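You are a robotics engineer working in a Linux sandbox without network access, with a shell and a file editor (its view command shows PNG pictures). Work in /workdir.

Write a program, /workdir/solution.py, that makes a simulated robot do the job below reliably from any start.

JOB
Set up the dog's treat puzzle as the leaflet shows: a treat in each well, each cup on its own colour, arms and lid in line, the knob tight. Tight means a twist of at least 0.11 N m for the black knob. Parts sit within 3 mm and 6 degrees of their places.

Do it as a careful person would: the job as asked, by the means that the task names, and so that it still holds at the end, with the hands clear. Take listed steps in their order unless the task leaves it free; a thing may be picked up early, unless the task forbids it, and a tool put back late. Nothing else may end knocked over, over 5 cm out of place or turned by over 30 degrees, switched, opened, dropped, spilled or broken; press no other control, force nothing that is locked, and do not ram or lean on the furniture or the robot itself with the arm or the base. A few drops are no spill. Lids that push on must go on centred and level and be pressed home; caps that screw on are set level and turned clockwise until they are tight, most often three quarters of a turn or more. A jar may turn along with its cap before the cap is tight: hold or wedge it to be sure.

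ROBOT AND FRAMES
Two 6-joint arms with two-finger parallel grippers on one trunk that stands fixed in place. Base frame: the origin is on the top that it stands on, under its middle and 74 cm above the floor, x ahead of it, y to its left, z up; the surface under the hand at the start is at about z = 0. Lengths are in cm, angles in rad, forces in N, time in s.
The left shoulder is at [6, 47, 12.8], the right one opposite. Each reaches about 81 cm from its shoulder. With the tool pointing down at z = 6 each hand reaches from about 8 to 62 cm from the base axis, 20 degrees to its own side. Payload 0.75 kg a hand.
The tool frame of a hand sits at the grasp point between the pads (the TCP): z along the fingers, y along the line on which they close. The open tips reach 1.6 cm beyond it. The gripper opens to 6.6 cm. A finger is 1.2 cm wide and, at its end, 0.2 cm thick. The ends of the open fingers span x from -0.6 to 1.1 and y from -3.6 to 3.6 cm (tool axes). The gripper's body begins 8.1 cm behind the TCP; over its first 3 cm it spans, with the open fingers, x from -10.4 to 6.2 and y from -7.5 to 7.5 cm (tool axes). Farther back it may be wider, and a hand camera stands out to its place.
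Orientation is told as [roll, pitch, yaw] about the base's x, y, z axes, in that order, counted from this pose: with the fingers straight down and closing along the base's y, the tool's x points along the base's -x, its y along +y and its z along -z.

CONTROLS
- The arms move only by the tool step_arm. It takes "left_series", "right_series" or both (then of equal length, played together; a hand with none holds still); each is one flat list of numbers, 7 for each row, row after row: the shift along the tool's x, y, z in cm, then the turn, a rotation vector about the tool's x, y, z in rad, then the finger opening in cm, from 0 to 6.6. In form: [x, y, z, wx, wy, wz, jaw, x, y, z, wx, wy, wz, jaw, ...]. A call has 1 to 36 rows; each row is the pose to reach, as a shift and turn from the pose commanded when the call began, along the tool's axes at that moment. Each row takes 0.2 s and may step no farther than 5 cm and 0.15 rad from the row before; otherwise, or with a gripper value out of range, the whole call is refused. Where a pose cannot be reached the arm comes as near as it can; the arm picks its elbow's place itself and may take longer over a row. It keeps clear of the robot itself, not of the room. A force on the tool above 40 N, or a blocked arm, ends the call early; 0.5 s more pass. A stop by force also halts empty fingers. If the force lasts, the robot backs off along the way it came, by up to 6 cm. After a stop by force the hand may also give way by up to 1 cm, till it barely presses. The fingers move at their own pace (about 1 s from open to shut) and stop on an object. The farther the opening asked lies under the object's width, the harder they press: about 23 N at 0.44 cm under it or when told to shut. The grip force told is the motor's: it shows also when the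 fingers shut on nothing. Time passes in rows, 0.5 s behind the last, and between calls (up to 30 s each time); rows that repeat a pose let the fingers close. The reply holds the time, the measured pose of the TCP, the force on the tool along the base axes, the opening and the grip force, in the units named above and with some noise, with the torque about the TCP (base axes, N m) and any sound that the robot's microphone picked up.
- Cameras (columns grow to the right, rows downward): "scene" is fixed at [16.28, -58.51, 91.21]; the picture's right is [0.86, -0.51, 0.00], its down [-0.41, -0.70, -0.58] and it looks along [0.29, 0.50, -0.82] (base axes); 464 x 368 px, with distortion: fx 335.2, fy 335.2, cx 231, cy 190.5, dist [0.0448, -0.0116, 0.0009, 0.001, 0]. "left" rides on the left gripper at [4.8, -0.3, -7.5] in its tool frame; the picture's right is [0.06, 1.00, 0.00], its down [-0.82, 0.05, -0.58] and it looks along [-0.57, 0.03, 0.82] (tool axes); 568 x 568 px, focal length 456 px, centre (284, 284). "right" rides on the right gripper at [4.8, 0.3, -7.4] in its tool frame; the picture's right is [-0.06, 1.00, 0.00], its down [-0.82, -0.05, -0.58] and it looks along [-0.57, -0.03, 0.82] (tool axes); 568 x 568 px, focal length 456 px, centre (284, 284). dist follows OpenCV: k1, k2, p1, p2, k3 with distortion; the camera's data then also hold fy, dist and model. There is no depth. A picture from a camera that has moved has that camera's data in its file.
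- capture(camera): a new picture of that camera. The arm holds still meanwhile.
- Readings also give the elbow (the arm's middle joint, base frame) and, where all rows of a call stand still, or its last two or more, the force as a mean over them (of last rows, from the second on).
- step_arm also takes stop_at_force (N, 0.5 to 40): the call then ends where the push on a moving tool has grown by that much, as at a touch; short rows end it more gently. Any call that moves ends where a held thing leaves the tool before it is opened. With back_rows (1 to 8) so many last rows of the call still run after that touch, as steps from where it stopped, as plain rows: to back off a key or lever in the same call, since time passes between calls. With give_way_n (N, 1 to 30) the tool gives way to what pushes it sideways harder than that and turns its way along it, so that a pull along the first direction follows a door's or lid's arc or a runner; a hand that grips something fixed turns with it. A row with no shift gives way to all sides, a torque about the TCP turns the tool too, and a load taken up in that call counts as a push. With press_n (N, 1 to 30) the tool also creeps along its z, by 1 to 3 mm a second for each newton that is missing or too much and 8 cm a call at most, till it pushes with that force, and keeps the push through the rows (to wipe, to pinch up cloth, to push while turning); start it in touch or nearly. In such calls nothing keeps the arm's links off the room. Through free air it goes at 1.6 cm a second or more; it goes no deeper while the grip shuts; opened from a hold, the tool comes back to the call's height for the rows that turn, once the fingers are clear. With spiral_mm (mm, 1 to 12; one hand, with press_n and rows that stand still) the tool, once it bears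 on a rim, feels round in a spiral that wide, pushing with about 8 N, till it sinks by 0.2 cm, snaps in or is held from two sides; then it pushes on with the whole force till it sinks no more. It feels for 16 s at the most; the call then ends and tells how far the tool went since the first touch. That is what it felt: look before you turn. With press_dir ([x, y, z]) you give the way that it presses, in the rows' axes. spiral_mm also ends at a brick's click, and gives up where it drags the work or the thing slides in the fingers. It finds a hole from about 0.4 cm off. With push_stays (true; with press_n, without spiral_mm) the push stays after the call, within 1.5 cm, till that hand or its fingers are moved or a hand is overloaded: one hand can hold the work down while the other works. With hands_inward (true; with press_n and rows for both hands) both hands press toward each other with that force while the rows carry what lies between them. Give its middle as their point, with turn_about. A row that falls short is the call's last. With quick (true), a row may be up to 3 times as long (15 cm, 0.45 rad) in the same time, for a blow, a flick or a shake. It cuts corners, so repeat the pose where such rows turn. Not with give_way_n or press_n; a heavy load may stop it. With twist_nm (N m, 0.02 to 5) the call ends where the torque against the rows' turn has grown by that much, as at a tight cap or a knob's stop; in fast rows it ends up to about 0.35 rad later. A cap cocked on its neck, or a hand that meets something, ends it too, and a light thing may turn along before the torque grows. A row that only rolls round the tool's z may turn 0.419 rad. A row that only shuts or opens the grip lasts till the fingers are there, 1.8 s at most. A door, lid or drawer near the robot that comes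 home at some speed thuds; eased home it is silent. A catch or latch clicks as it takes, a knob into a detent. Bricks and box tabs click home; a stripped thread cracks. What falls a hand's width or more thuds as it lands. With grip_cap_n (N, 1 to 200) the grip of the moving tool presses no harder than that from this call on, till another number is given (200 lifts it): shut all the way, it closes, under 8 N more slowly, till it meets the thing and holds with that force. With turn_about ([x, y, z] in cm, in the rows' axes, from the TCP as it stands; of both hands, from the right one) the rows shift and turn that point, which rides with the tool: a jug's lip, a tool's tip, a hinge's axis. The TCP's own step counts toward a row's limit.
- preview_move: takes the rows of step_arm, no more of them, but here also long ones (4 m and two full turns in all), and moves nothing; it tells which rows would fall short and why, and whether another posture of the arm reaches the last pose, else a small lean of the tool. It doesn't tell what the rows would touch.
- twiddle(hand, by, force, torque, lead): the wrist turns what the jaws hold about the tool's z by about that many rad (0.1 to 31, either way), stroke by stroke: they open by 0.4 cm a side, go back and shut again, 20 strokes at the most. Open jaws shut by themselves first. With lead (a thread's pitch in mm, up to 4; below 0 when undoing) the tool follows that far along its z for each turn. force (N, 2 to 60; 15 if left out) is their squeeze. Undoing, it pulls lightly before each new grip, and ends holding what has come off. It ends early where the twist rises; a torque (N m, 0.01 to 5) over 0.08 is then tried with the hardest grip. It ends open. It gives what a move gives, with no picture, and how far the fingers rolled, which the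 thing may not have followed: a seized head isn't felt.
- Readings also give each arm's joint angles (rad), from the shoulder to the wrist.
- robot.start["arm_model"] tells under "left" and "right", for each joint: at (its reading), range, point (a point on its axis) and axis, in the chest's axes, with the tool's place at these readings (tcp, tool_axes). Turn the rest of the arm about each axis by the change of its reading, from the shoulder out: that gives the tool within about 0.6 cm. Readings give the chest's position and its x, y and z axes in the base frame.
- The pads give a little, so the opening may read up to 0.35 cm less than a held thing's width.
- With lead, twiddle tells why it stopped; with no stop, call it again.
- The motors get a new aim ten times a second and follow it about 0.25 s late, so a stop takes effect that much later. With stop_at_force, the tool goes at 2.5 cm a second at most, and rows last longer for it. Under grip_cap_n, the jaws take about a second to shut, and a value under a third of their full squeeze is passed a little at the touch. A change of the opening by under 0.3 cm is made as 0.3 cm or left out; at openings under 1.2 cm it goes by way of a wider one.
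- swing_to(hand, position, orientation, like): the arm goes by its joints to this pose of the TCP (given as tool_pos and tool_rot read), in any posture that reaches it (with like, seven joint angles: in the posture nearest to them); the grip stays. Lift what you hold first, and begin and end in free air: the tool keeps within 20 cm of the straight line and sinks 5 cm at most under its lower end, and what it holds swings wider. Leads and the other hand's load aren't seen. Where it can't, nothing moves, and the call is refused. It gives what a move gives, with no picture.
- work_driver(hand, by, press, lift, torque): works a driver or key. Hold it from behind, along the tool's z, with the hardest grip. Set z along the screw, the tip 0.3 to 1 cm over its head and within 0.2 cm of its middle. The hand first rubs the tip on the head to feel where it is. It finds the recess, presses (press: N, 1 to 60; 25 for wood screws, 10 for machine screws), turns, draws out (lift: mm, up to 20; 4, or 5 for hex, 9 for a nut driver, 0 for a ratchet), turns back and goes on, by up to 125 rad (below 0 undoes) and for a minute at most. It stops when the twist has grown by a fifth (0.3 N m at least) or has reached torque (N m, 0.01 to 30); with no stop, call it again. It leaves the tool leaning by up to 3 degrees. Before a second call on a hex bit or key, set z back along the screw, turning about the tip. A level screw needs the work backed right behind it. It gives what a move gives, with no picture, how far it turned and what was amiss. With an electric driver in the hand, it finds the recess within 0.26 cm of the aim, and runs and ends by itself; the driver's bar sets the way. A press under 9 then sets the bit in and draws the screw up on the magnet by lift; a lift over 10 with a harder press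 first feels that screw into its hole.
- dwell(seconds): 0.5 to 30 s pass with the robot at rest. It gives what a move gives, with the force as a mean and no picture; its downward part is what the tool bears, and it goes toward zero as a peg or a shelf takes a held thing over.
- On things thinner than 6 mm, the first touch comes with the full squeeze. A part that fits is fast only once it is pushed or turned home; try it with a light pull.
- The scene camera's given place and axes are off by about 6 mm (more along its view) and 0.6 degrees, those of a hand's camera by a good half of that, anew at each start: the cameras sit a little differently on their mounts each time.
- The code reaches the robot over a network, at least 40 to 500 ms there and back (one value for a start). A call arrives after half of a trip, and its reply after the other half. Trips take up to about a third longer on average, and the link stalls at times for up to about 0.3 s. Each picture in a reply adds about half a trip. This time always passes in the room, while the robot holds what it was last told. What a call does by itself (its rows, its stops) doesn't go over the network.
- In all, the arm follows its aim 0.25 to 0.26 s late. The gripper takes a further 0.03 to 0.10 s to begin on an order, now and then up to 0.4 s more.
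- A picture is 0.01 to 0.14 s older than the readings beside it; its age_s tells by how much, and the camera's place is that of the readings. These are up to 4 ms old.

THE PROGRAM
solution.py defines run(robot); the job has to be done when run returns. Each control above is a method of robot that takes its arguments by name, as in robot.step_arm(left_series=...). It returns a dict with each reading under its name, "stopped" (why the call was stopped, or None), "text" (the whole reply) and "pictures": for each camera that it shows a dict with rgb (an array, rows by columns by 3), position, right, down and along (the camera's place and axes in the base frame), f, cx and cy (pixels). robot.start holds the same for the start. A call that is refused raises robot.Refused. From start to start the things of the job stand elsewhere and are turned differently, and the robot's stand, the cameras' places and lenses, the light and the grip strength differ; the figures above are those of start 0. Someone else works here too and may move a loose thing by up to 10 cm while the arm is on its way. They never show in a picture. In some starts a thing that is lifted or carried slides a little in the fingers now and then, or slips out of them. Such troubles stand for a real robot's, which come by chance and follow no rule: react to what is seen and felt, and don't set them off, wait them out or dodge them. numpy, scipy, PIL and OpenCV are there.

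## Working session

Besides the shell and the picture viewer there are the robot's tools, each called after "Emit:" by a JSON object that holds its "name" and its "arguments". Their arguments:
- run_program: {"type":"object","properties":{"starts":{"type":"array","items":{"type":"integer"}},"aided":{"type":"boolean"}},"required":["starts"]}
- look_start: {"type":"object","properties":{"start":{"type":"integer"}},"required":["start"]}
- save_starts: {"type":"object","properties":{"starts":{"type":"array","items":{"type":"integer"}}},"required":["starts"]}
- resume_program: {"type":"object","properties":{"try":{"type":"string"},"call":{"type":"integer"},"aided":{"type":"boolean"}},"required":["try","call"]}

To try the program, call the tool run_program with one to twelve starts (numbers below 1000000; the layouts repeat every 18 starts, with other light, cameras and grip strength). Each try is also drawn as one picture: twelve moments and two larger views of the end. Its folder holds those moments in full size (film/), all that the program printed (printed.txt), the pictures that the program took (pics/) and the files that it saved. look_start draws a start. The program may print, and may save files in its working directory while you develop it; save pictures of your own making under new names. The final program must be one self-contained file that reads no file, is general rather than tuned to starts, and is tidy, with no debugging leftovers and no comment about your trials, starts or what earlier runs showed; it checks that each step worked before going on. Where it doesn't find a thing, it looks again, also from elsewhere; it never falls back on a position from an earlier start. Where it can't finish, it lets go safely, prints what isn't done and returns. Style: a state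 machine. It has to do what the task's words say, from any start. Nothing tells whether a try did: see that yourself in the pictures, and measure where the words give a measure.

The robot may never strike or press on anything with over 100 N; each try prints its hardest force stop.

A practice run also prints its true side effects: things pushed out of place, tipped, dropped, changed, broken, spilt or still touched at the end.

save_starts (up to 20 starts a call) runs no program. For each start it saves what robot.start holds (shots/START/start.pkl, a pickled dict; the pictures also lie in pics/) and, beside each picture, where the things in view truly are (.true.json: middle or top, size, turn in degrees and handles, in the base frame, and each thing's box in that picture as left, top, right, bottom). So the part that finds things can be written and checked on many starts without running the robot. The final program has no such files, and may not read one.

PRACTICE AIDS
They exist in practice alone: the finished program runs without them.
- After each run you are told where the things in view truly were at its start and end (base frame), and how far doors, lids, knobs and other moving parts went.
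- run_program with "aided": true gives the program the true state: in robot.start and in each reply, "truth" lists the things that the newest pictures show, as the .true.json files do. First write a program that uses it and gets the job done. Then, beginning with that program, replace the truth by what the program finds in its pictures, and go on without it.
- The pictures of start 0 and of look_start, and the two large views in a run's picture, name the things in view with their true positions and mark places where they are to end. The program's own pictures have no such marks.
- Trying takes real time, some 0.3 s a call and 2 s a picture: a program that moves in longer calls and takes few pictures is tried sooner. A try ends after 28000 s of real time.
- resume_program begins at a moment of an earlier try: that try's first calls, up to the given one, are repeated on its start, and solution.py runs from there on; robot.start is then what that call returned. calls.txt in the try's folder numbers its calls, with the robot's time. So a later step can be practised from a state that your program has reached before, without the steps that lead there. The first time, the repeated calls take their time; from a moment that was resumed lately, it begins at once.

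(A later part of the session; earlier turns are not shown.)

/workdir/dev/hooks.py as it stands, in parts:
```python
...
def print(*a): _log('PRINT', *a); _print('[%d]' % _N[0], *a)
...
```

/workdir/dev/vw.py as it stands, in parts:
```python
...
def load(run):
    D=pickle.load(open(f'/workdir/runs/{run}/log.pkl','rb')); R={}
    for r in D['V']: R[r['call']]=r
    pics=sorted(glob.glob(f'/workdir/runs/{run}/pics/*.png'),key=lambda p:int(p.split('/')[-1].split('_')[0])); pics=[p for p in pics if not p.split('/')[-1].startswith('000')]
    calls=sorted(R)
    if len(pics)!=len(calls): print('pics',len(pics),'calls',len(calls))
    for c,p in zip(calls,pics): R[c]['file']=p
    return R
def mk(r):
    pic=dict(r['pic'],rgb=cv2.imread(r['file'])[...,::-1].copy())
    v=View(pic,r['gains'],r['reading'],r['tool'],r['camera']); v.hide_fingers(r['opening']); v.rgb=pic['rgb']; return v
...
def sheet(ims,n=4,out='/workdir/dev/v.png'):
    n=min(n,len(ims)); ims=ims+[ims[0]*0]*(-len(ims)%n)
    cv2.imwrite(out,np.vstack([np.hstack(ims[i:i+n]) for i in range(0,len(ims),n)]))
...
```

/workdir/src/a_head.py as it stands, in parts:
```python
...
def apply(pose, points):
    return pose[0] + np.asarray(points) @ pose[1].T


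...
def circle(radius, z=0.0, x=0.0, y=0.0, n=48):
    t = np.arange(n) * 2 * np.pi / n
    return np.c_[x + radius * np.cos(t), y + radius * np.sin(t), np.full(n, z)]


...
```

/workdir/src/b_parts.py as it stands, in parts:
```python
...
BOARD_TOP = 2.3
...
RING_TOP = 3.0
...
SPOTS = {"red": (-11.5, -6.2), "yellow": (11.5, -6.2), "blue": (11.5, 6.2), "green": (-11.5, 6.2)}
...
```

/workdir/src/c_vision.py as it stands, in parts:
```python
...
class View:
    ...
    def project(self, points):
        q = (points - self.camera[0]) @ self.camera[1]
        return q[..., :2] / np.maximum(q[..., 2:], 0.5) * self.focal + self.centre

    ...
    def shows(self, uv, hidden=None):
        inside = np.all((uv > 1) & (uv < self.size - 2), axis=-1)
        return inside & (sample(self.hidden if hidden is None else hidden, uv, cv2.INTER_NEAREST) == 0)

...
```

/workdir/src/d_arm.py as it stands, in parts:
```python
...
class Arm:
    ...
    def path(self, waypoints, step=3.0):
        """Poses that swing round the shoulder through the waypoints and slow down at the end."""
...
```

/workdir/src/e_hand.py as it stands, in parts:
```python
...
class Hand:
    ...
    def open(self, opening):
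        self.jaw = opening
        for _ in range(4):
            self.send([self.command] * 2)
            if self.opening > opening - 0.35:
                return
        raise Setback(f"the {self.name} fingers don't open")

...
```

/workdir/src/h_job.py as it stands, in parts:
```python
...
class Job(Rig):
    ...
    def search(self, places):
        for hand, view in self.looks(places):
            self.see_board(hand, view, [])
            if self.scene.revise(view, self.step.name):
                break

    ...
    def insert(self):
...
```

```bash
cd /workdir && awk '$1>=343 && $1<=470' runs/054_start212/log.txt | grep 'thread\|felt\|inspect knob\|PRINT\|inspect lid' | cut -c1-150 | tail -18; python3 - <<'E'
import glob,re,numpy as np,collections
D=collections.defaultdict(list)
for f in sorted(glob.glob('runs/0[345]*_start*/log.txt')):
    if int(f[5:8])<35: continue
    for l in open(f):
        m=re.search(r'inspect (\w+) cup seen ([\d.]+) match ([\d.]+) off \[(.*?)\]',l)
        if m and float(m[2])>.15 and float(m[3])>.6:
            o=np.array(m[4].split(),float); D[m[1]].append((np.hypot(*o[:2]),o[2],float(m[2]),f[5:17],l.split()[0]))
for c,v in D.items():
    a=np.array([x[:3] for x in v]); print(c,len(v),'xy pct 50/90/99',np.percentile(a[:,0],[50,90,99]).round(2),'z',np.percentile(a[:,1],[1,50,99]).round(2),'seen',np.percentile(a[:,2],[5,50]).round(2))
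    print('   ',[(round(x[0],2),round(x[1],2),x[3],x[4]) for x in v if x[0]>.19])
E
```

```text
 347   thread True knob [ 0.05 -0.02  9.91] reading 9.91
 350   inspect lid seen 0.46 match 1.00 off [-0.05 -0.02  0.02] yaw 0.1 +-0.1
 350   inspect knob seen 1.00 match 1.00 off [ 0.05 -0.02  0.03] yaw -44.8 +-8.4
 353   inspect knob seen 1.00 match 1.00 off [-0.02  0.02  0.12] yaw 0.0 +-10.4
 363   inspect knob seen 1.00 match 1.00 off [-0.05  0.08  0.01] yaw -0.0 +-10.1
 374   inspect knob seen 1.00 match 1.00 off [-0.06  0.08 -0.06] yaw -0.0 +-9.9
 384   inspect knob seen 1.00 match 1.00 off [-0.07  0.08 -0.15] yaw -0.0 +-9.5
 394   inspect knob seen 1.00 match 1.00 off [-0.08  0.1  -0.29] yaw -0.0 +-11.7
 403   inspect knob seen 1.00 match 1.00 off [-0.07  0.07 -0.43] yaw -0.0 +-10.6
 420   inspect knob seen 1.00 match 1.00 off [-0.08  0.05 -0.52] yaw 0.0 +-11.0
 431     felt 0.20
 433     felt 0.43
 437   inspect lid seen 0.53 match 1.00 off [-0.04 -0.03  0.06] yaw 0.1 +-0.1
red 171 xy pct 50/90/99 [0.07 0.13 0.18] z [-0.2  -0.06 -0.02] seen [0.21 0.28]
    [(np.float64(0.2), np.float64(-0.07), '035_start128', '508')]
yellow 175 xy pct 50/90/99 [0.09 0.16 0.24] z [-0.22 -0.08  0.  ] seen [0.22 0.3 ]
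    [(np.float64(0.25), np.float64(-0.1), '040_start152', '586'), (np.float64(0.24), np.float64(-0.12), '054_start224', '566'), (np.float64(0.22), np.float64(-0.16), '054_start224', '590'), (np.float64(0.23), np.float64(-0.03), '054_start224', '670'), (np.float64(0.25), np.float64(-0.12), '054_start224', '694'), (np.float64(0.22), np.float64(-0.01), '054_start224', '730')]
blue 170 xy pct 50/90/99 [0.06 0.11 0.17] z [-0.13 -0.06 -0.01] seen [0.22 0.3 ]
    []
green 171 xy pct 50/90/99 [0.08 0.16 0.21] z [-0.15 -0.06 -0.01] seen [0.2 0.3]
    [(np.float64(0.22), np.float64(-0.15), '035_start120', '589'), (np.float64(0.21), np.float64(-0.04), '040_start156', '596'), (np.float64(0.9), np.float64(0.03), '042_start155', '926')]
```

```bash
cd /workdir && python3 dev/vw.py 054_start224 554- 566:130,0,300 566:130,0,300- 670:130,30,300 670:130,30,300- 730:130,30,300 >/dev/null; cp dev/v.png dev/v2.png; python3 dev/vw.py 054_start212 | tail -4 | cut -c1-150; python3 dev/vw.py 054_start212 271 279 286 291 296 305- 324- 690-
```

```text
680 left [18.63 19.49 16.25] [('teal arm', np.float64(0.94)), ('orange arm', np.float64(1.0)), ('yellow cup', np.float64(1.0))]
682 left [15.66  7.08 17.01] [('teal arm', np.float64(0.95)), ('orange arm', np.float64(1.0)), ('blue cup', np.float64(1.0))]
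684 left [35.18  4.57 17.8 ] [('teal arm', np.float64(0.0)), ('orange arm', np.float64(0.0)), ('green cup', np.float64(1.0))]
689 right [27.2   4.36 18.79] [('lid', np.float64(1.0)), ('teal arm', np.float64(1.0)), ('orange arm', np.float64(1.0))]Traceback (most recent call last):
  File "/workdir/dev/vw.py", line 36, in <module>
    c,*crop=a.split(':'); r=R[int(c)]; crop=[int(x) for x in crop[0].split(',')] if crop else None
                            ~^^^^^^^^
KeyError: 690
```

View /workdir/dev/v2.png

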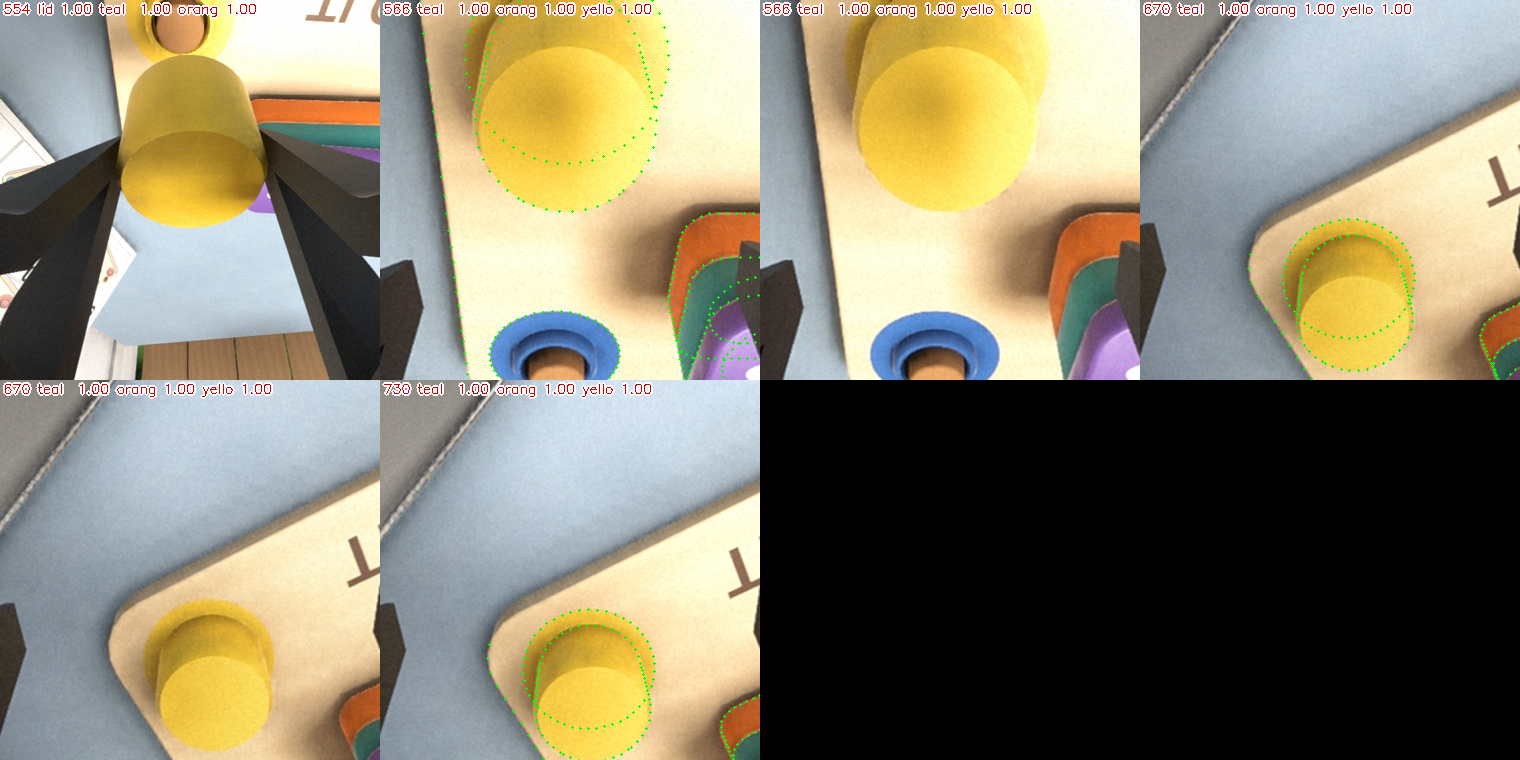

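```bash
cd /workdir && cat > dev/ring.py <<'E'
import sys; sys.path.insert(0,'/workdir/dev')
from vw import *
R=load('054_start224'); ims=[]
for c,r in R.items():
    b=[f for f in r['fits'] if f[0]=='board' and f[2]>.95]
    if not b or c>540 or c<380: continue
    v=mk(r); v.camera=b[-1][4]; B=b[-1][1]
    for col,(x,y) in SPOTS.items():
        p=apply(B,[x,y,BOARD_TOP]); d=norm(p-v.camera[0]); u=v.project(p)
        if d<19 and col in('red','green','blue') and v.shows(v.project(apply(B,circle(2.0,BOARD_TOP,x,y)))).all() and len(ims)<6:
            w=150; x0,y0=np.clip((u-w/2).astype(int),0,568-w); k=500/w
            im=cv2.resize(np.ascontiguousarray(v.rgb[y0:y0+w,x0:x0+w,::-1]),(500,500),interpolation=cv2.INTER_CUBIC)
            im=np.uint8(np.clip(im*1.3,0,255))
            for rad,z,cc in ((1.8,RING_TOP,(255,255,255)),(1.8,BOARD_TOP,(0,255,255))):
                for q in (v.project(apply(B,circle(rad,z,x,y,24)))+.5-[x0,y0])*k: cv2.circle(im,(int(q[0]),int(q[1])),1,cc,-1)
            ims.append(im); print(c,col,d)
sheet(ims,3)
E
python3 dev/ring.py
```

```text
410 red 16.564495741913262
417 red 17.99170580071712
473 blue 15.47086551974088
487 blue 17.39529834993227
505 green 12.321539217052111
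534 red 15.089195400168382
```

View /workdir/dev/v.png

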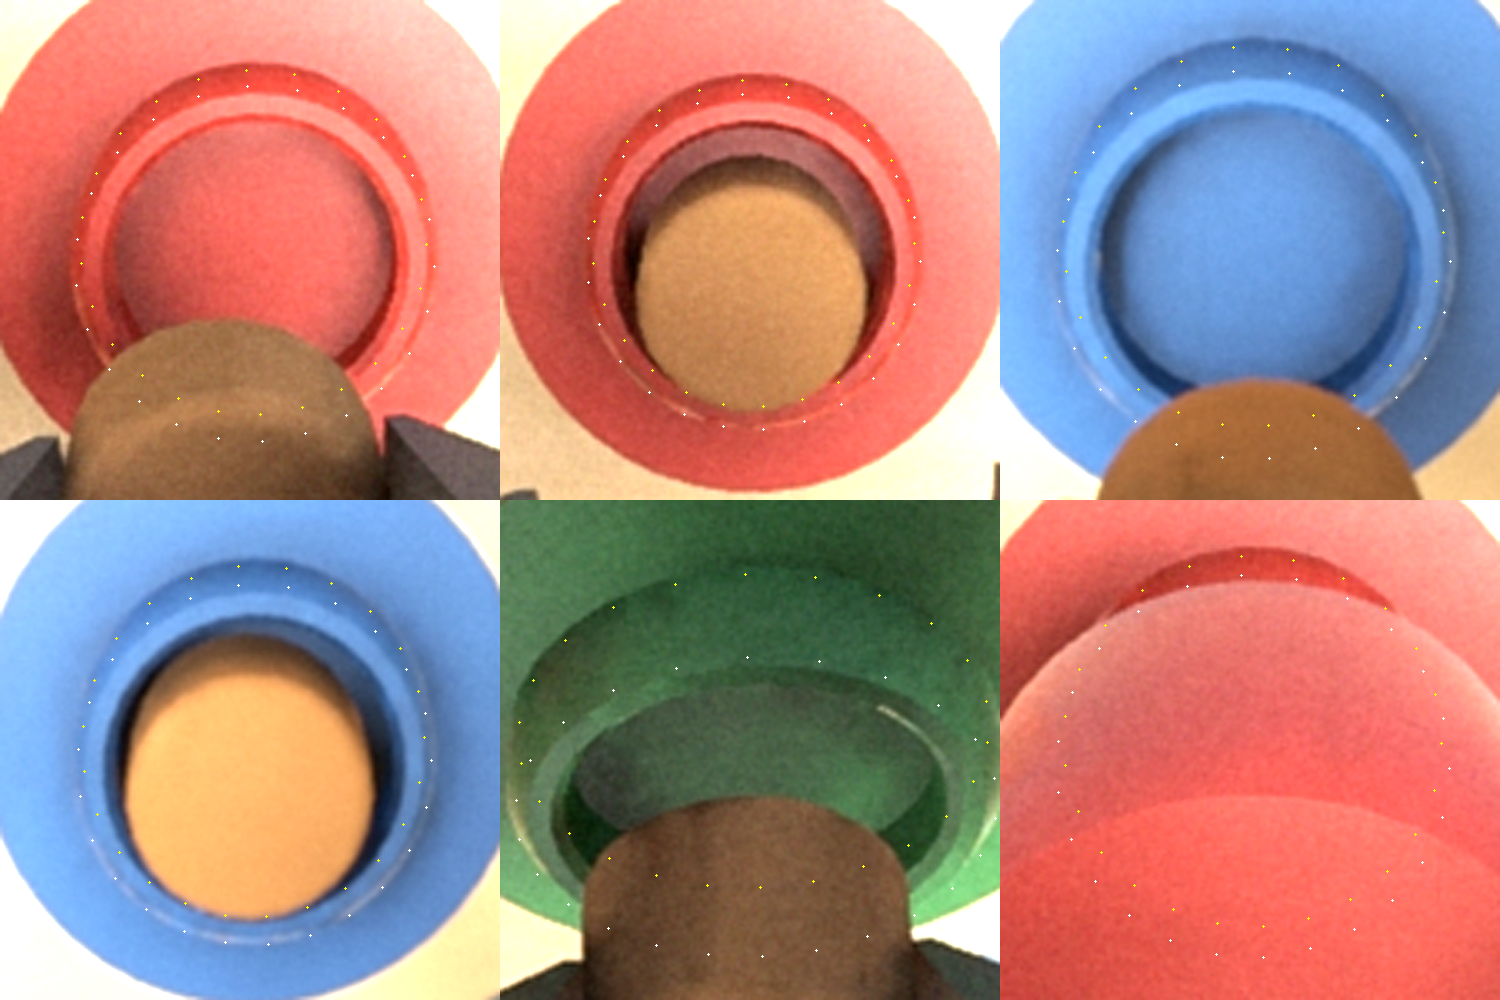

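```bash
cd /workdir && wc -l src/*.py && cat src/h_job.py
```

```text
    99 src/a_head.py
   161 src/b_parts.py
   373 src/c_vision.py
   188 src/d_arm.py
   257 src/e_hand.py
   318 src/f_scene.py
   115 src/g_rig.py
   691 src/h_job.py
  2202 total
# ---------------------------------------------------------------- the job

class Job(Rig):
    """The state machine: each state is a method that returns the next one."""

    TRIES = 8           # setbacks in one step
    PATIENCE = 200      # states in one step
    FRESH_STARTS = 2    # new surveys when a step leads nowhere
    TIGHT = 0.17        # N m over the twist of the freely turning knob
    ASKEW = 0.07        # rad by which board, arms and lid may differ
    COMB = 5.2          # this far from the post the layers are squeezed into line
    RIM_GAP = 0.4       # the fingertips stay this far over a well

    def __init__(self, robot):
        super().__init__(robot)
        self.steps = leaflet()
        self.knob = next(step for step in self.steps if step.name == "knob")
        self.task = self.step = self.part = self.stance = self.spot = self.origin = self.stroke = self.lost_at = None
        self.setbacks = self.effort = self.fumbles = self.fresh_starts = 0
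        self.ruled_out, self.pictures, self.free_twists = [], [], []
        self.is_tight = False

    @property
    def hand(self):
        return self.stance.hand

    def run(self):
        state = self.survey
        while state:
            self.effort += 1
            try:
                if self.setbacks > self.TRIES or self.effort > self.PATIENCE:
                    raise GiveUp("this step keeps failing")
                state = state()
            except (Setback, self.robot.Refused) as trouble:
                print(trouble)
                self.setbacks += 1
                state = self.recover
            except GiveUp as reason:
                print(reason)
                state = self.start_afresh if self.fresh_starts < self.FRESH_STARTS else self.give_up()
                self.setbacks = self.effort = 0

    # getting to know the table

    def survey(self):
        for hand in self.hands:
            self.park(hand)
        self.pictures, self.calibration.board_has_moved = [], False
        for hand in self.hands:
            pictures, hand.jaw = [], FULL_OPENING
            for azimuth in self.SURVEY:
                self.go(hand, hand.arm.outlook(azimuth * hand.arm.side, 22, 30, -0.2))
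                pictures.append(hand.snap())
            if not hand.learn_camera(pictures):
                raise Setback(f"the {hand.name} camera doesn't show its fingers well")
            self.pictures += [(hand, picture) for picture in pictures]
            for picture in pictures:
                self.see_board(hand, hand.view(picture), [])
        return self.calibrate

    def calibrate(self):
        if not self.knows_board:
            self.find_board(self.hands)
        for hand in reversed(self.hands):
            good = 0
            for place in self.BOARD_VIEWS:
                for _, view in self.looks([(hand, viewpoint(hand, self.scene.board[0], *place))]):
                    fit = self.see_board(hand, view, [])
                    good += bool(fit and fit.information.any())
                if good == 5:
                    break
            if good < 3:
                self.find_board([hand])
                raise Setback(f"the {hand.name} hand has seen too little of the board")
        return self.survey if self.calibration.board_has_moved else self.take_stock

    def take_stock(self):
        views = [hand.view(picture) for hand, picture in self.pictures]
        sightings = [sighting for view in views for sighting in self.scene.sightings(view, SHAPES)]
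        self.scene.loose, self.scene.walls = [], Scene.ROBOT
        self.scene.adopt(sightings)
        self.scene.map_table(views)
        self.scene.loose = []
        self.scene.adopt(sightings)
        return self.next_step

    # choosing what to do

    def steps_left(self):
        return [step for step in self.steps if step not in self.scene.placed]

    def with_stack(self, obstacles):
        layers = [apply(self.scene.seat(step), SHAPES[step.name].top) for step in self.steps if step.entry == POST_TOP]
        return np.vstack([obstacles, *layers])

    def picks(self, part, obstacles):
        return [best_stance(grip, part.shape, part.pose, part.shape.bite + 2.0, obstacles, self.ruled_out)
                for grip in grips(self.hands, part.shape)]

    def gets_shut_in(self, part):
        """Whether a loose part is much harder to take once the stack stands."""
        if self.knob in self.scene.placed or norm(part.pose[0] - self.scene.board[0]) > 24:
            return False
        obstacles = self.scene.obstacles(but=part)
        return least_cost(self.picks(part, self.with_stack(obstacles))) > least_cost(self.picks(part, obstacles)) + 3.0

    def next_step(self):
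        """Keeps to the leaflet's order, but first moves aside what the stack would shut in."""
        placed, turns = self.scene.placed, self.scene.turns()
        urgent = {part.name: part for part in self.scene.loose if self.gets_shut_in(part)}
        is_askew = np.ptp([0.0, *turns.values()]) > self.ASKEW * (1 if self.is_tight else 2)
        tasks = [(layer, self.square) for layer in turns if is_askew]
        tasks += [(self.knob, self.reach_knob)] * (self.knob in placed and not self.is_tight)
        tasks += [(step, self.locate) for step in sorted(self.steps_left(), key=lambda step: step.name not in urgent)]
        tasks += [(None, self.review)]
        if tasks[0] != self.task:
            self.task, self.setbacks, self.effort, self.ruled_out = tasks[0], 0, 0, []
        self.step, state = self.task
        self.part = placed.get(self.step) or urgent.get(self.step and self.step.name, self.part)
        return state

    def candidates(self):
        return [part for part in self.scene.loose if part.name == self.step.name]

    def search(self, places):
        for hand, view in self.looks(places):
            self.see_board(hand, view, [])
            if self.scene.revise(view, self.step.name):
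                break

    def locate(self):
        """Looks for the step's part, first where it was last known to be."""
        lost_at, self.lost_at = self.lost_at, None
        board, hands = self.scene.board[0], self.nearest_first(self.origin[0]) if self.origin else self.hands
        if lost_at is not None:
            hands = self.nearest_first(lost_at)
            self.search(self.places_round(lost_at, hands[:1])[:5])
        if not self.candidates():
            self.search(self.places_anywhere(hands[:1]) + self.places_round(board, self.nearest_first(board)[:1])
                        + self.places_anywhere(hands[1:]))
        if not self.candidates():
            raise GiveUp(f"no {self.step.name} can be found")
        for part in self.candidates():
            if part.shape.ends and not part.shape.is_round:
                self.search(self.places_along(part.pose))
        return self.plan

    def goal(self):
        """Where the step's part is to be let go, and the height from which it has to go straight down."""
        shape, seat = SHAPES[self.step.name], self.scene.seat(self.step)
        lowest = self.step.rim + self.RIM_GAP + shape.bite - shape.height
        return raised(seat, max(0.0, lowest - seat[0][2])), self.step.entry

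    def target(self):
        return (self.spot, 1.0) if self.spot else self.goal()

    def stances(self, pose, entry, obstacles, among=None):
        shape = self.part.shape
        return [best_stance(grip, shape, pose, entry + 0.8 - pose[0][2], obstacles, self.ruled_out)
                for grip in among or grips(self.hands, shape)]

    def seatings(self, obstacles):
        """The stances at the goal; a part goes onto the post only if it is held by its middle."""
        return [replace(put, cost=np.inf) if put.along else put for put in self.stances(*self.goal(), obstacles)]

    def resting_place(self, picks, puts, obstacles):
        """The best spot on the table to set the part down at and take it anew: (cost, pick, spot)."""
        shape, room = self.part.shape, self.scene.room(self.part)
        picks = easiest(picks)
        shoulders = [[way.hand.arm.shoulder for way in ways] for ways in (picks, easiest(puts))]
        best, spots, obstacles = (np.inf, None, None), [], self.with_stack(obstacles)
        if not all(shoulders):
            return best
        for i, j in np.argwhere(room[::2, ::2] > shape.half_width + 1.0) * 2:
            for yaw in [0.0] if shape.is_round else np.arange(6) * np.pi / 6:
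                ends = np.outer([-1, 1], rz(yaw)[:2, 0]) * (shape.half_length - shape.half_width) + [i, j]
                if ndimage.map_coordinates(room, ends.T, order=1).min() > shape.half_width + 1.0:
                    spot = upright(*self.scene.CELLS[i, j], yaw)
                    reach = max(norm(np.array(side) - spot[0], axis=1).min() for side in shoulders)
                    spots.append((max(reach, 50.0) - 0.5 * min(room[i, j], 7.0), spot))
        for _, spot in sorted(spots, key=lambda spot: spot[0])[:40]:
            cost, pick = best_move(picks, self.stances(spot, 2.0, obstacles, picks))
            if cost < best[0]:
                cost += best_move(self.stances(spot, 2.0, obstacles), puts)[0]
                best = min(best, (cost, pick, spot), key=lambda way: way[0])
        return best

    def plan(self):
        shoulder = self.nearest_first(np.mean([part.pose[0] for part in self.candidates()], axis=0))[0].arm.shoulder

        def rank(part):
            """First the part already chosen, then one that has fallen on the puzzle, then those in the tray."""
            is_low = part.pose[0][2] < 1.5
            return part is not self.part, is_low, not self.scene.is_in_tray(part), norm(part.pose[0] - shoulder)

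        for self.part in sorted(self.candidates(), key=rank):
            obstacles = self.scene.obstacles(but=self.part)
            picks = self.picks(self.part, obstacles)
            self.stance, self.spot = min(picks, key=lambda pick: pick.cost), None
            if self.stance.cost == np.inf:
                continue
            if self.part.shape.is_tipped:
                return self.approach
            puts = self.seatings(obstacles)
            if min(put.cost for put in puts) == np.inf:
                raise GiveUp(f"no hand can bring the {self.step.name} {self.step.where}")
            cost, self.stance = best_move(picks, puts) if self.step is self.steps_left()[0] else (np.inf, None)
            if cost > 3.0:
                detour, pick, spot = self.resting_place(picks, puts, obstacles)
                if detour + 1.5 < cost:
                    cost, self.stance, self.spot = detour, pick, spot
            if cost < np.inf:
                return self.approach
        raise GiveUp(f"no hand can take the {self.step.name}")

    # taking a part

    def yaw_at(self, pose):
        """The stance's heading, made to agree with a long part at a pose."""
        return self.stance.yaw + (0.0 if self.part.shape.is_round else wrap(heading(pose[1]) - self.stance.yaw, np.pi))

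    def pick_pose(self):
        pose = self.part.pose
        return grip_pose(self.part.shape, pose, self.yaw_at(pose), self.stance.tilt, self.stance.along)

    def refit(self, view, slack):
        shape, pose = self.part.shape, self.part.pose
        hidden = self.scene.clutter(view, shape, pose[0][2] + 0.8 * shape.height)
        return fit_resting(view, shape, pose, slack, hidden, may_lean=lean(pose[1]) > 0.03)

    def rule_out(self, tool):
        self.ruled_out.append((self.hand.name, tool))

    def approach(self):
        hand, part, shape = self.hand, self.part, self.part.shape
        hand.jaw = jaw_for(shape)
        self.go(hand, backed(self.pick_pose(), shape.bite + 4.5))
        if not hand.can_reach(self.pick_pose()):
            self.rule_out(self.pick_pose())
            return self.plan
        view = hand.look()
        fit = self.refit(view, 1.0)
        if fit.match > 0.7 and fit.seen > 0.25:
            was, part.pose = part.pose, fit.pose
            turned_by = 0.0 if shape.is_round else abs(wrap(heading(part.pose[1]) - heading(was[1]), np.pi))
            return self.plan if norm(part.pose[0] - was[0]) > 1.5 or turned_by > 0.15 else self.grasp
        self.scene.loose.remove(part)
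        if not self.scene.revise(view, part.name):
            self.lost_at = part.pose[0]
            self.rule_out(self.pick_pose())
            raise Setback(f"the {part.name} isn't where it was")
        self.part = min(self.candidates(), key=lambda other: norm(other.pose[0] - part.pose[0]))
        return self.plan

    def grasp(self):
        hand, part, shape = self.hand, self.part, self.part.shape
        self.rule_out(self.pick_pose())             # unless it works
        hand.nudge(raised(self.pick_pose(), shape.bite + 1.2), TIP)
        fit = self.refit(hand.look(), 0.4)
        if norm(fit.twist[:3]) > 0.6 or fit.match < (0.35 if norm(fit.twist[:3]) < 0.25 else 0.55):
            raise Setback(f"the {part.name} has moved")
        part.pose = fit.pose
        hand.settle(raised(self.pick_pose(), shape.bite + 0.5), TIP, 0.2, 0.35)
        if shape.bite > 0.8:
            hand.nudge(raised(self.pick_pose(), 0.6), TIP)
        hand.settle(self.pick_pose(), TIP, 0.12, 0.15)
        hand.shut(shape.squeeze)
        if not hand.fits_round(shape):
            raise Setback(f"the fingers missed the {part.name}")
        self.ruled_out.pop()
        self.origin, self.fumbles = hand.tool, 0
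        lever = (shape.height - shape.bite / 2) * UP
        held = compose(invert(hand.tool), part.pose)
        axes = attitude(0.0, -np.arcsin(held[1][0, 2])).T
        self.scene.loose.remove(part)
        part.shape = shape if shape.is_tipped else SHAPES[part.name]
        part.pose, hand.load = (apply(held, lever) * [1.0, 0.0, 1.0] - axes @ lever, axes), part
        hand.slide(raised(hand.tool, 2.5))
        hand.look()
        return self.carry

    # putting it in its place

    def tool_over(self, z):
        """The tool's pose with the part upright over its target, its underside at a height."""
        pose = self.target()[0]
        return compose(upright(*pose[0][:2], z, self.yaw_at(pose)), invert(self.part.pose))

    def underside(self):
        return apply(self.hand.tool, self.part.pose[0])[2]

    def set_aside(self):
        """Chooses a spot at which the part in the hand is put down to be taken anew."""
        obstacles = self.scene.obstacles()
        self.spot = self.resting_place([replace(self.stance, cost=0.0)], self.seatings(obstacles), obstacles)[2]
        if self.spot is None:
            raise GiveUp(f"no hand can bring the {self.step.name} {self.step.where}")
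        return self.carry

    def righting_pose(self):
        """The tool's pose that sets a tipped part down in the open, turned about the line of the jaws if it can be."""
< truncated lines 313-386 >
...nderside() < z + slack:
                break
            if push == 0.5 and self.target()[1] == POST_TOP and self.underside() > min(z + 0.5, POST_TOP - 0.25):
                self.hand.feel_for_hole()
            if self.underside() > z + slack:
                self.hand.nudge(self.tool_over(z - push), self.part.pose[0], touching=True)
        return self.underside() < z + slack

    def is_on_thread(self):
        """The knob sinks only a little onto the post, so both are measured anew."""
        view, board = self.hand.look(), self.scene.board
        knob = apply(view.tool, self.part.pose[0])
        fit = self.see_board(self.hand, view)
        knob = apply(invert(fit.pose if fit and fit.slack(10.0) < 0.1 else board), knob)
        return norm(knob[:2]) < 0.28 and knob[2] < POST_TOP - 0.18

    def insert(self):
        (bottom, entry), hand = self.target(), self.hand
        bottom = bottom[0][2]
        is_down = all(self.sink(z, 0.45) for z in entry - np.array([0.8, 2.2, 3.7, 5.2, 6.7]) if z > bottom + 0.6)
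        if is_down and self.step.rim and not self.spot:
            bottom = max(self.step.seat[2], self.underside() - tip_level(hand.tool) + self.step.rim + self.RIM_GAP)
            is_down = self.sink(bottom, 0.25)
            hand.settle(self.tool_over(bottom), self.part.pose[0], 0.12, 0.2)
        elif is_down:
            self.sink(bottom - 0.1, 0.25)
            is_threaded = self.step is self.knob and not self.spot
            is_down = self.is_on_thread() if is_threaded else self.underside() < bottom + 0.4
        if not is_down:
            hand.slide(self.tool_over(entry + 1.0))
            raise Setback(f"the {self.part.name} doesn't go down")
        return self.release

    def release(self):
        hand, part = self.hand, self.part
        pose = compose(hand.tool, part.pose)
        hand.open(jaw_for(part.shape) - 0.6 * (self.step.rim > 0))
        hand.load = None
        part.pose = upright(*pose[0][:2], 0.0 if self.spot else self.step.seat[2], heading(pose[1]))
        hand.slide(raised(hand.tool, max(part.shape.bite + 6.0, self.target()[1] + 3 - pose[0][2])))
        if self.spot:
            self.scene.loose.append(part)
            return self.next_step
        part.pose = compose(invert(self.scene.board), part.pose)
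        self.scene.placed[self.step] = part
        return self.check

    # turning things on the post

    def post_grip(self, yaw):
        """The tool's pose round the step's part on the post."""
        pose = compose(self.scene.board, upright(0.0, 0.0, self.part.pose[0][2] + 0.2))
        return grip_pose(self.part.shape, pose, yaw, self.stance.tilt, 0.0)

    def swing_round(self, yaw):
        """Turns the hand about the post to a heading."""
        was, self.stance.yaw = self.stance.yaw, yaw
        if self.stance.tilt == 0.0:
            self.hand.roll(was - yaw)
        else:
            yaws = np.linspace(was, yaw, 2 + int(abs(yaw - was) / 0.08))[1:]
            self.hand.travel([self.post_grip(yaw) for yaw in yaws], touching=self.hand.jaw == 0.0)

    def hover_over_post(self, pose, opening):
        self.hand.jaw = opening
        self.go(self.hand, raised(pose, KNOB_LOOSE + SHAPES["knob"].height + 1.5 - tip_level(pose)))

    def look_at_post(self):
        view = self.hand.look()
        if not self.see_board(self.hand, view):
            self.hand.slide(raised(self.hand.tool, 4.0))
            self.find_board([self.hand])
            raise Setback("the board isn't where it was")
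        return view

    def reach_knob(self):
        """Brings that hand over the knob which can turn it in the longest strokes."""
        shape, pose = self.part.shape, compose(self.scene.board, self.part.pose)
        obstacles = self.scene.obstacles(but=self.part)
        strokes = [(grip, stroke_of(grip, shape, pose, obstacles)) for grip in grips(self.hands, shape)]
        self.stance, self.stroke = max(strokes, key=lambda way: (
            np.ptp(way[1]) / (1 + 2 * way[0].awkwardness) - 0.001 * norm(way[0].hand.arm.shoulder - pose[0])))
        if np.ptp(self.stroke) < 0.3:
            raise GiveUp("no hand can turn the knob")
        self.stance.yaw = self.stroke[0]
        self.hover_over_post(self.post_grip(self.stance.yaw), 5.4)
        return self.grip_knob

    def grip_knob(self):
        hand, knob = self.hand, self.part
        fit = self.inspect(self.step, self.look_at_post())
        if fit.match < 0.6:
            raise Setback("the knob isn't seen on the post")
        knob.pose = upright(0.0, 0.0, np.clip(fit.pose[0][2], KNOB_HOME, KNOB_LOOSE))
        hand.settle(self.post_grip(self.stance.yaw), TIP * [0.0, 0.0, 0.5], 0.1, 0.3)
        hand.shut(18.0 + 4.0 * self.setbacks)
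        if not hand.fits_round(knob.shape):
            raise Setback("the fingers missed the knob")
        if knob.pose[0][2] > KNOB_LOOSE - 0.12:
            hand.nudge(raised(hand.tool, -0.3), TIP, touching=True)
        return self.turn_knob

    def turn_knob(self):
        """One stroke; near its home the knob is turned bit by bit, feeling the twist."""
        hand, (start, end) = self.hand, self.stroke
        is_high = self.part.pose[0][2] > KNOB_HOME + 0.35
        excess = strained = 0.0
        while self.stance.yaw > end and not self.is_tight:
            stride = 2.0 if is_high else 0.5 if excess < 0.07 else 0.2
            self.swing_round(max(end, self.stance.yaw - stride))
            if is_high:
                self.free_twists.append(hand.twist)
                continue
            free = np.median(self.free_twists or [0.1])
            excess = hand.twist - free
            self.is_tight = excess > self.TIGHT and hand.feel_twist() - free > self.TIGHT
            strained += stride * (excess > 0.1)
            if strained > 1.5 and not self.is_tight:
                raise Setback("the fingers slip on the knob")
        hand.open(5.4)
        if self.is_tight:
            hand.slide(raised(hand.tool, 5.0))
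            return self.see_stack
        self.swing_round(start)
        return self.grip_knob

    def comb_for(self, shape, level, was, goal):
        """The best stance in which to turn the layers from a height up, from one heading on the board to another."""
        start, end = (compose(self.scene.board, upright(0.0, 0.0, level, yaw)) for yaw in (was, goal))
        obstacles = self.scene.obstacles()

        def can_begin(comb):
            tool = grip_pose(shape, start, comb.yaw + was - goal, comb.tilt, 0.0)
            return min(comb.hand.margin(tool), comb.hand.margin(raised(tool, 8.0))) > 0.0

        combs = [best_stance(replace(grip, along=along), shape, end, 8.0, obstacles, self.ruled_out)
                 for grip in grips(self.hands, shape) if not grip.along for along in (self.COMB, -self.COMB)]
        combs = [comb for comb in combs if comb.cost < np.inf and can_begin(comb)]
        if not combs:
            raise GiveUp("no hand can turn the arms")
        return min(combs, key=lambda comb: comb.cost + comb.awkwardness)

    def square(self):
        """Combs the layers into line: the fingers go down beside the post, slide out to one end and shut.

        Layers that stand right across a lower one are first turned towards that. The fingers shut
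        closest at their tips, so for a small turn these stay at the lowest layer that needs it.
        """
        layers = list(self.scene.turns())
        turns = np.unwrap([0.0, *self.scene.turns().values()], period=np.pi)
        while np.ptp(turns[1:]) > 0.85:
            layers, turns = layers[1:], turns[1:]
        while np.ptp(turns) < 2 * self.ASKEW and abs(turns[1]) < self.ASKEW / 2:
            layers, turns = layers[1:], np.delete(turns, 1)
        was = (turns[1:].min() + turns[1:].max()) / 2
        goal = was + np.clip(wrap(turns[0] - was, np.pi), -0.5, 0.5)
        for layer in layers:
            self.scene.turn_layer(layer, goal)
        shape = SHAPES[layers[0].name]
        level = layers[0].seat[2] + shape.bite - 0.45 * shape.height
        self.stance = comb = self.comb_for(shape, level, was, goal)
        hand, turn = self.hand, was - goal

        def grip(share, along):
            middle = compose(self.scene.board, upright(0.0, 0.0, level))
            return grip_pose(shape, middle, comb.yaw + share * turn, comb.tilt, along)

        self.hover_over_post(grip(1.0, 0.0), FULL_OPENING)
        self.look_at_post()
        hand.settle(raised(grip(1.0, 0.0), hand.tool[0][2] - grip(1.0, 0.0)[0][2] - 1.0), TIP, 0.2, 0.4)
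        hand.slide(grip(1.0, 0.0), 0.8)
        hand.travel([grip(share, 0.0) for share in np.linspace(1.0, 0.0, 2 + int(abs(turn) / 0.05))]
                    + [grip(0.0, along) for along in np.linspace(0.0, comb.along, 10)])
        hand.settle(grip(0.0, comb.along), TIP, 0.1, 0.3)
        hand.shut(6.0)
        hand.open(FULL_OPENING)
        hand.slide(raised(hand.tool, TRAVEL_HEIGHT - hand.tool[0][2]))
        return self.see_stack

    # making sure

    def inspect(self, step, view):
        """Fits a placed part in a picture."""
        part = self.scene.placed[step]
        shape, pose = part.shape, compose(self.scene.board, part.pose)
        above = [(other, there) for other, there in self.scene.on_board(but=part)
                 if other is POST and step is not self.knob or there[0][2] > pose[0][2] + 0.8 * shape.height]
        hidden = self.scene.clutter(view, shape, 0.0, part) if shape.colour in SPOTS else self.scene.hidden(view, above)
        if part.name == "treat":
            return fit_sunk_treat(view, self.scene.seat(step), hidden)
        if shape.is_round:
            return fit_shape(view, shape, pose, [0.3, 0.3, 0.15, 0.003, 0.003, 0.003], 14, hidden=hidden)
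        best = None
        for turn in sorted(np.arange(-16, 16) * np.pi / 32, key=abs):
            guess = compose(self.scene.seat(step), (np.zeros(3), part.pose[1] @ rz(turn)))
            fit = fit_shape(view, shape, guess, [0.05, 0.05, 0.05, 0.003, 0.003, 0.1], 9, hidden=hidden)
            best = fit if best is None or fit.match > best.match + 0.1 and fit.seen > 0.12 else best
            if best.match > 0.75 or best.seen < 0.12:
                break
        return best

    def see_layers(self, view):
        """Notes how the arms and the lid on the post are turned; gives those that were seen."""
        seen = set()
        for layer in reversed(self.scene.turns()):
            fit = self.inspect(layer, view)
            if fit.seen > 0.12 and fit.match > 0.65 and fit.information[5, 5] > 1 / 0.005 ** 2:
                self.scene.turn_layer(layer, heading(fit.pose[1]) - heading(self.scene.board[1]))
                seen.add(layer)
        return seen

    def see_stack(self):
        """Looks at the layers from the side until the turn of each is known."""
        unseen = set(self.scene.turns())
        for hand, view in self.looks(self.places_beside_stack(self.hand)):
            if self.see_board(hand, view, []):
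                unseen -= self.see_layers(view)
            if not unseen:
                return self.next_step
        turns = self.scene.turns()
        for layer, above in reversed(list(zip(turns, list(turns)[1:]))):
            if layer in unseen:
                self.scene.turn_layer(layer, self.scene.turns()[above])
        raise Setback("the arms and the lid can't be made out")

    def confirm(self, step, views):
        """Makes sure that a placed part is in its seat; if not, it counts as loose or lost."""
        part = self.scene.placed[step]
        for hand, view in views:
            if not self.see_board(hand, view, []):
                continue
            self.see_layers(view)
            fit, seat = self.inspect(step, view), self.scene.seat(step)
            if fit.seen > 0.15 and fit.match > 0.6:
                off = fit.pose[0] - seat[0]
                if part.shape.is_round:
                    part.pose = upright(*apply(invert(self.scene.board), fit.pose[0])[:2], step.seat[2])
                if part.name == "treat" or norm(off[:2]) < 0.23 and off[2] < 0.35:
                    return
                part.pose = compose(self.scene.board, part.pose)
                self.scene.loose.append(part)
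                break
        else:
            self.lost_at = self.scene.seat(step)[0]
        self.part = self.scene.placed.pop(step)
        raise Setback(f"the {step.name} doesn't sit {step.where}")

    def check(self):
        places = self.places_close_to(self.scene.seat(self.step)[0], [self.hand])
        self.confirm(self.step, chain([(self.hand, self.hand.look())], self.looks(places)))
        return self.next_step

    def review(self):
        """A last look at the cups and the layers."""
        for step in self.steps:
            if "cup" in step.name:
                seat = self.scene.seat(step)[0]
                self.confirm(step, self.looks(self.places_close_to(seat, self.nearest_first(seat))))
        self.see_stack()
        return self.finish if self.next_step() == self.review else self.next_step

    def finish(self):
        for hand in self.hands:
            self.park(hand)
        print("The puzzle is set up.")

    # when things go wrong

    def recover(self):
        if self.task is None:
            return self.survey
        if self.stance is None:
            return self.next_step
        hand = self.hand
        hand.pause()
        load, below = hand.load, hand.tool[0] * [1.0, 1.0, 0.0]
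        if load and hand.fits_round(load.shape):
            self.fumbles += 1
            return self.set_aside if self.fumbles > 1 else self.carry
        hand.let_go()
        hand.slide(raised(hand.tool, max(0.0, TRAVEL_HEIGHT - hand.tool[0][2])))
        if load and norm((self.scene.seat(self.step)[0] - below)[:2]) < 2.0:
            load.pose, self.scene.placed[self.step] = upright(*self.step.seat), load
            return self.check
        if load:
            self.lost_at = below
        return self.next_step

    def put_back(self, hand):
        if hand.load:
            self.go(hand, raised(self.origin, 4.0))
            hand.slide(raised(self.origin, 0.2))

    def clear_hands(self):
        """Puts back what is in the hand and moves both hands away."""
        for hand in sorted(self.hands, key=lambda hand: hand.jaw):
            for action in (self.put_back, Hand.let_go, self.park):
                try:
                    action(hand)
                except (Setback, self.robot.Refused) as trouble:
                    print(trouble)

    def start_afresh(self):
        self.clear_hands()
        self.task, self.lost_at, self.fresh_starts = None, None, self.fresh_starts + 1
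        return self.survey

    def give_up(self):
        self.clear_hands()
        left = [f"{step.name} {step.where}" for step in self.steps_left()]
        left += ["knob tight"] * (not self.is_tight)
        print("Not done:", "; ".join(left) or "arms and lid in line")


def run(robot):
    Job(robot).run()
```

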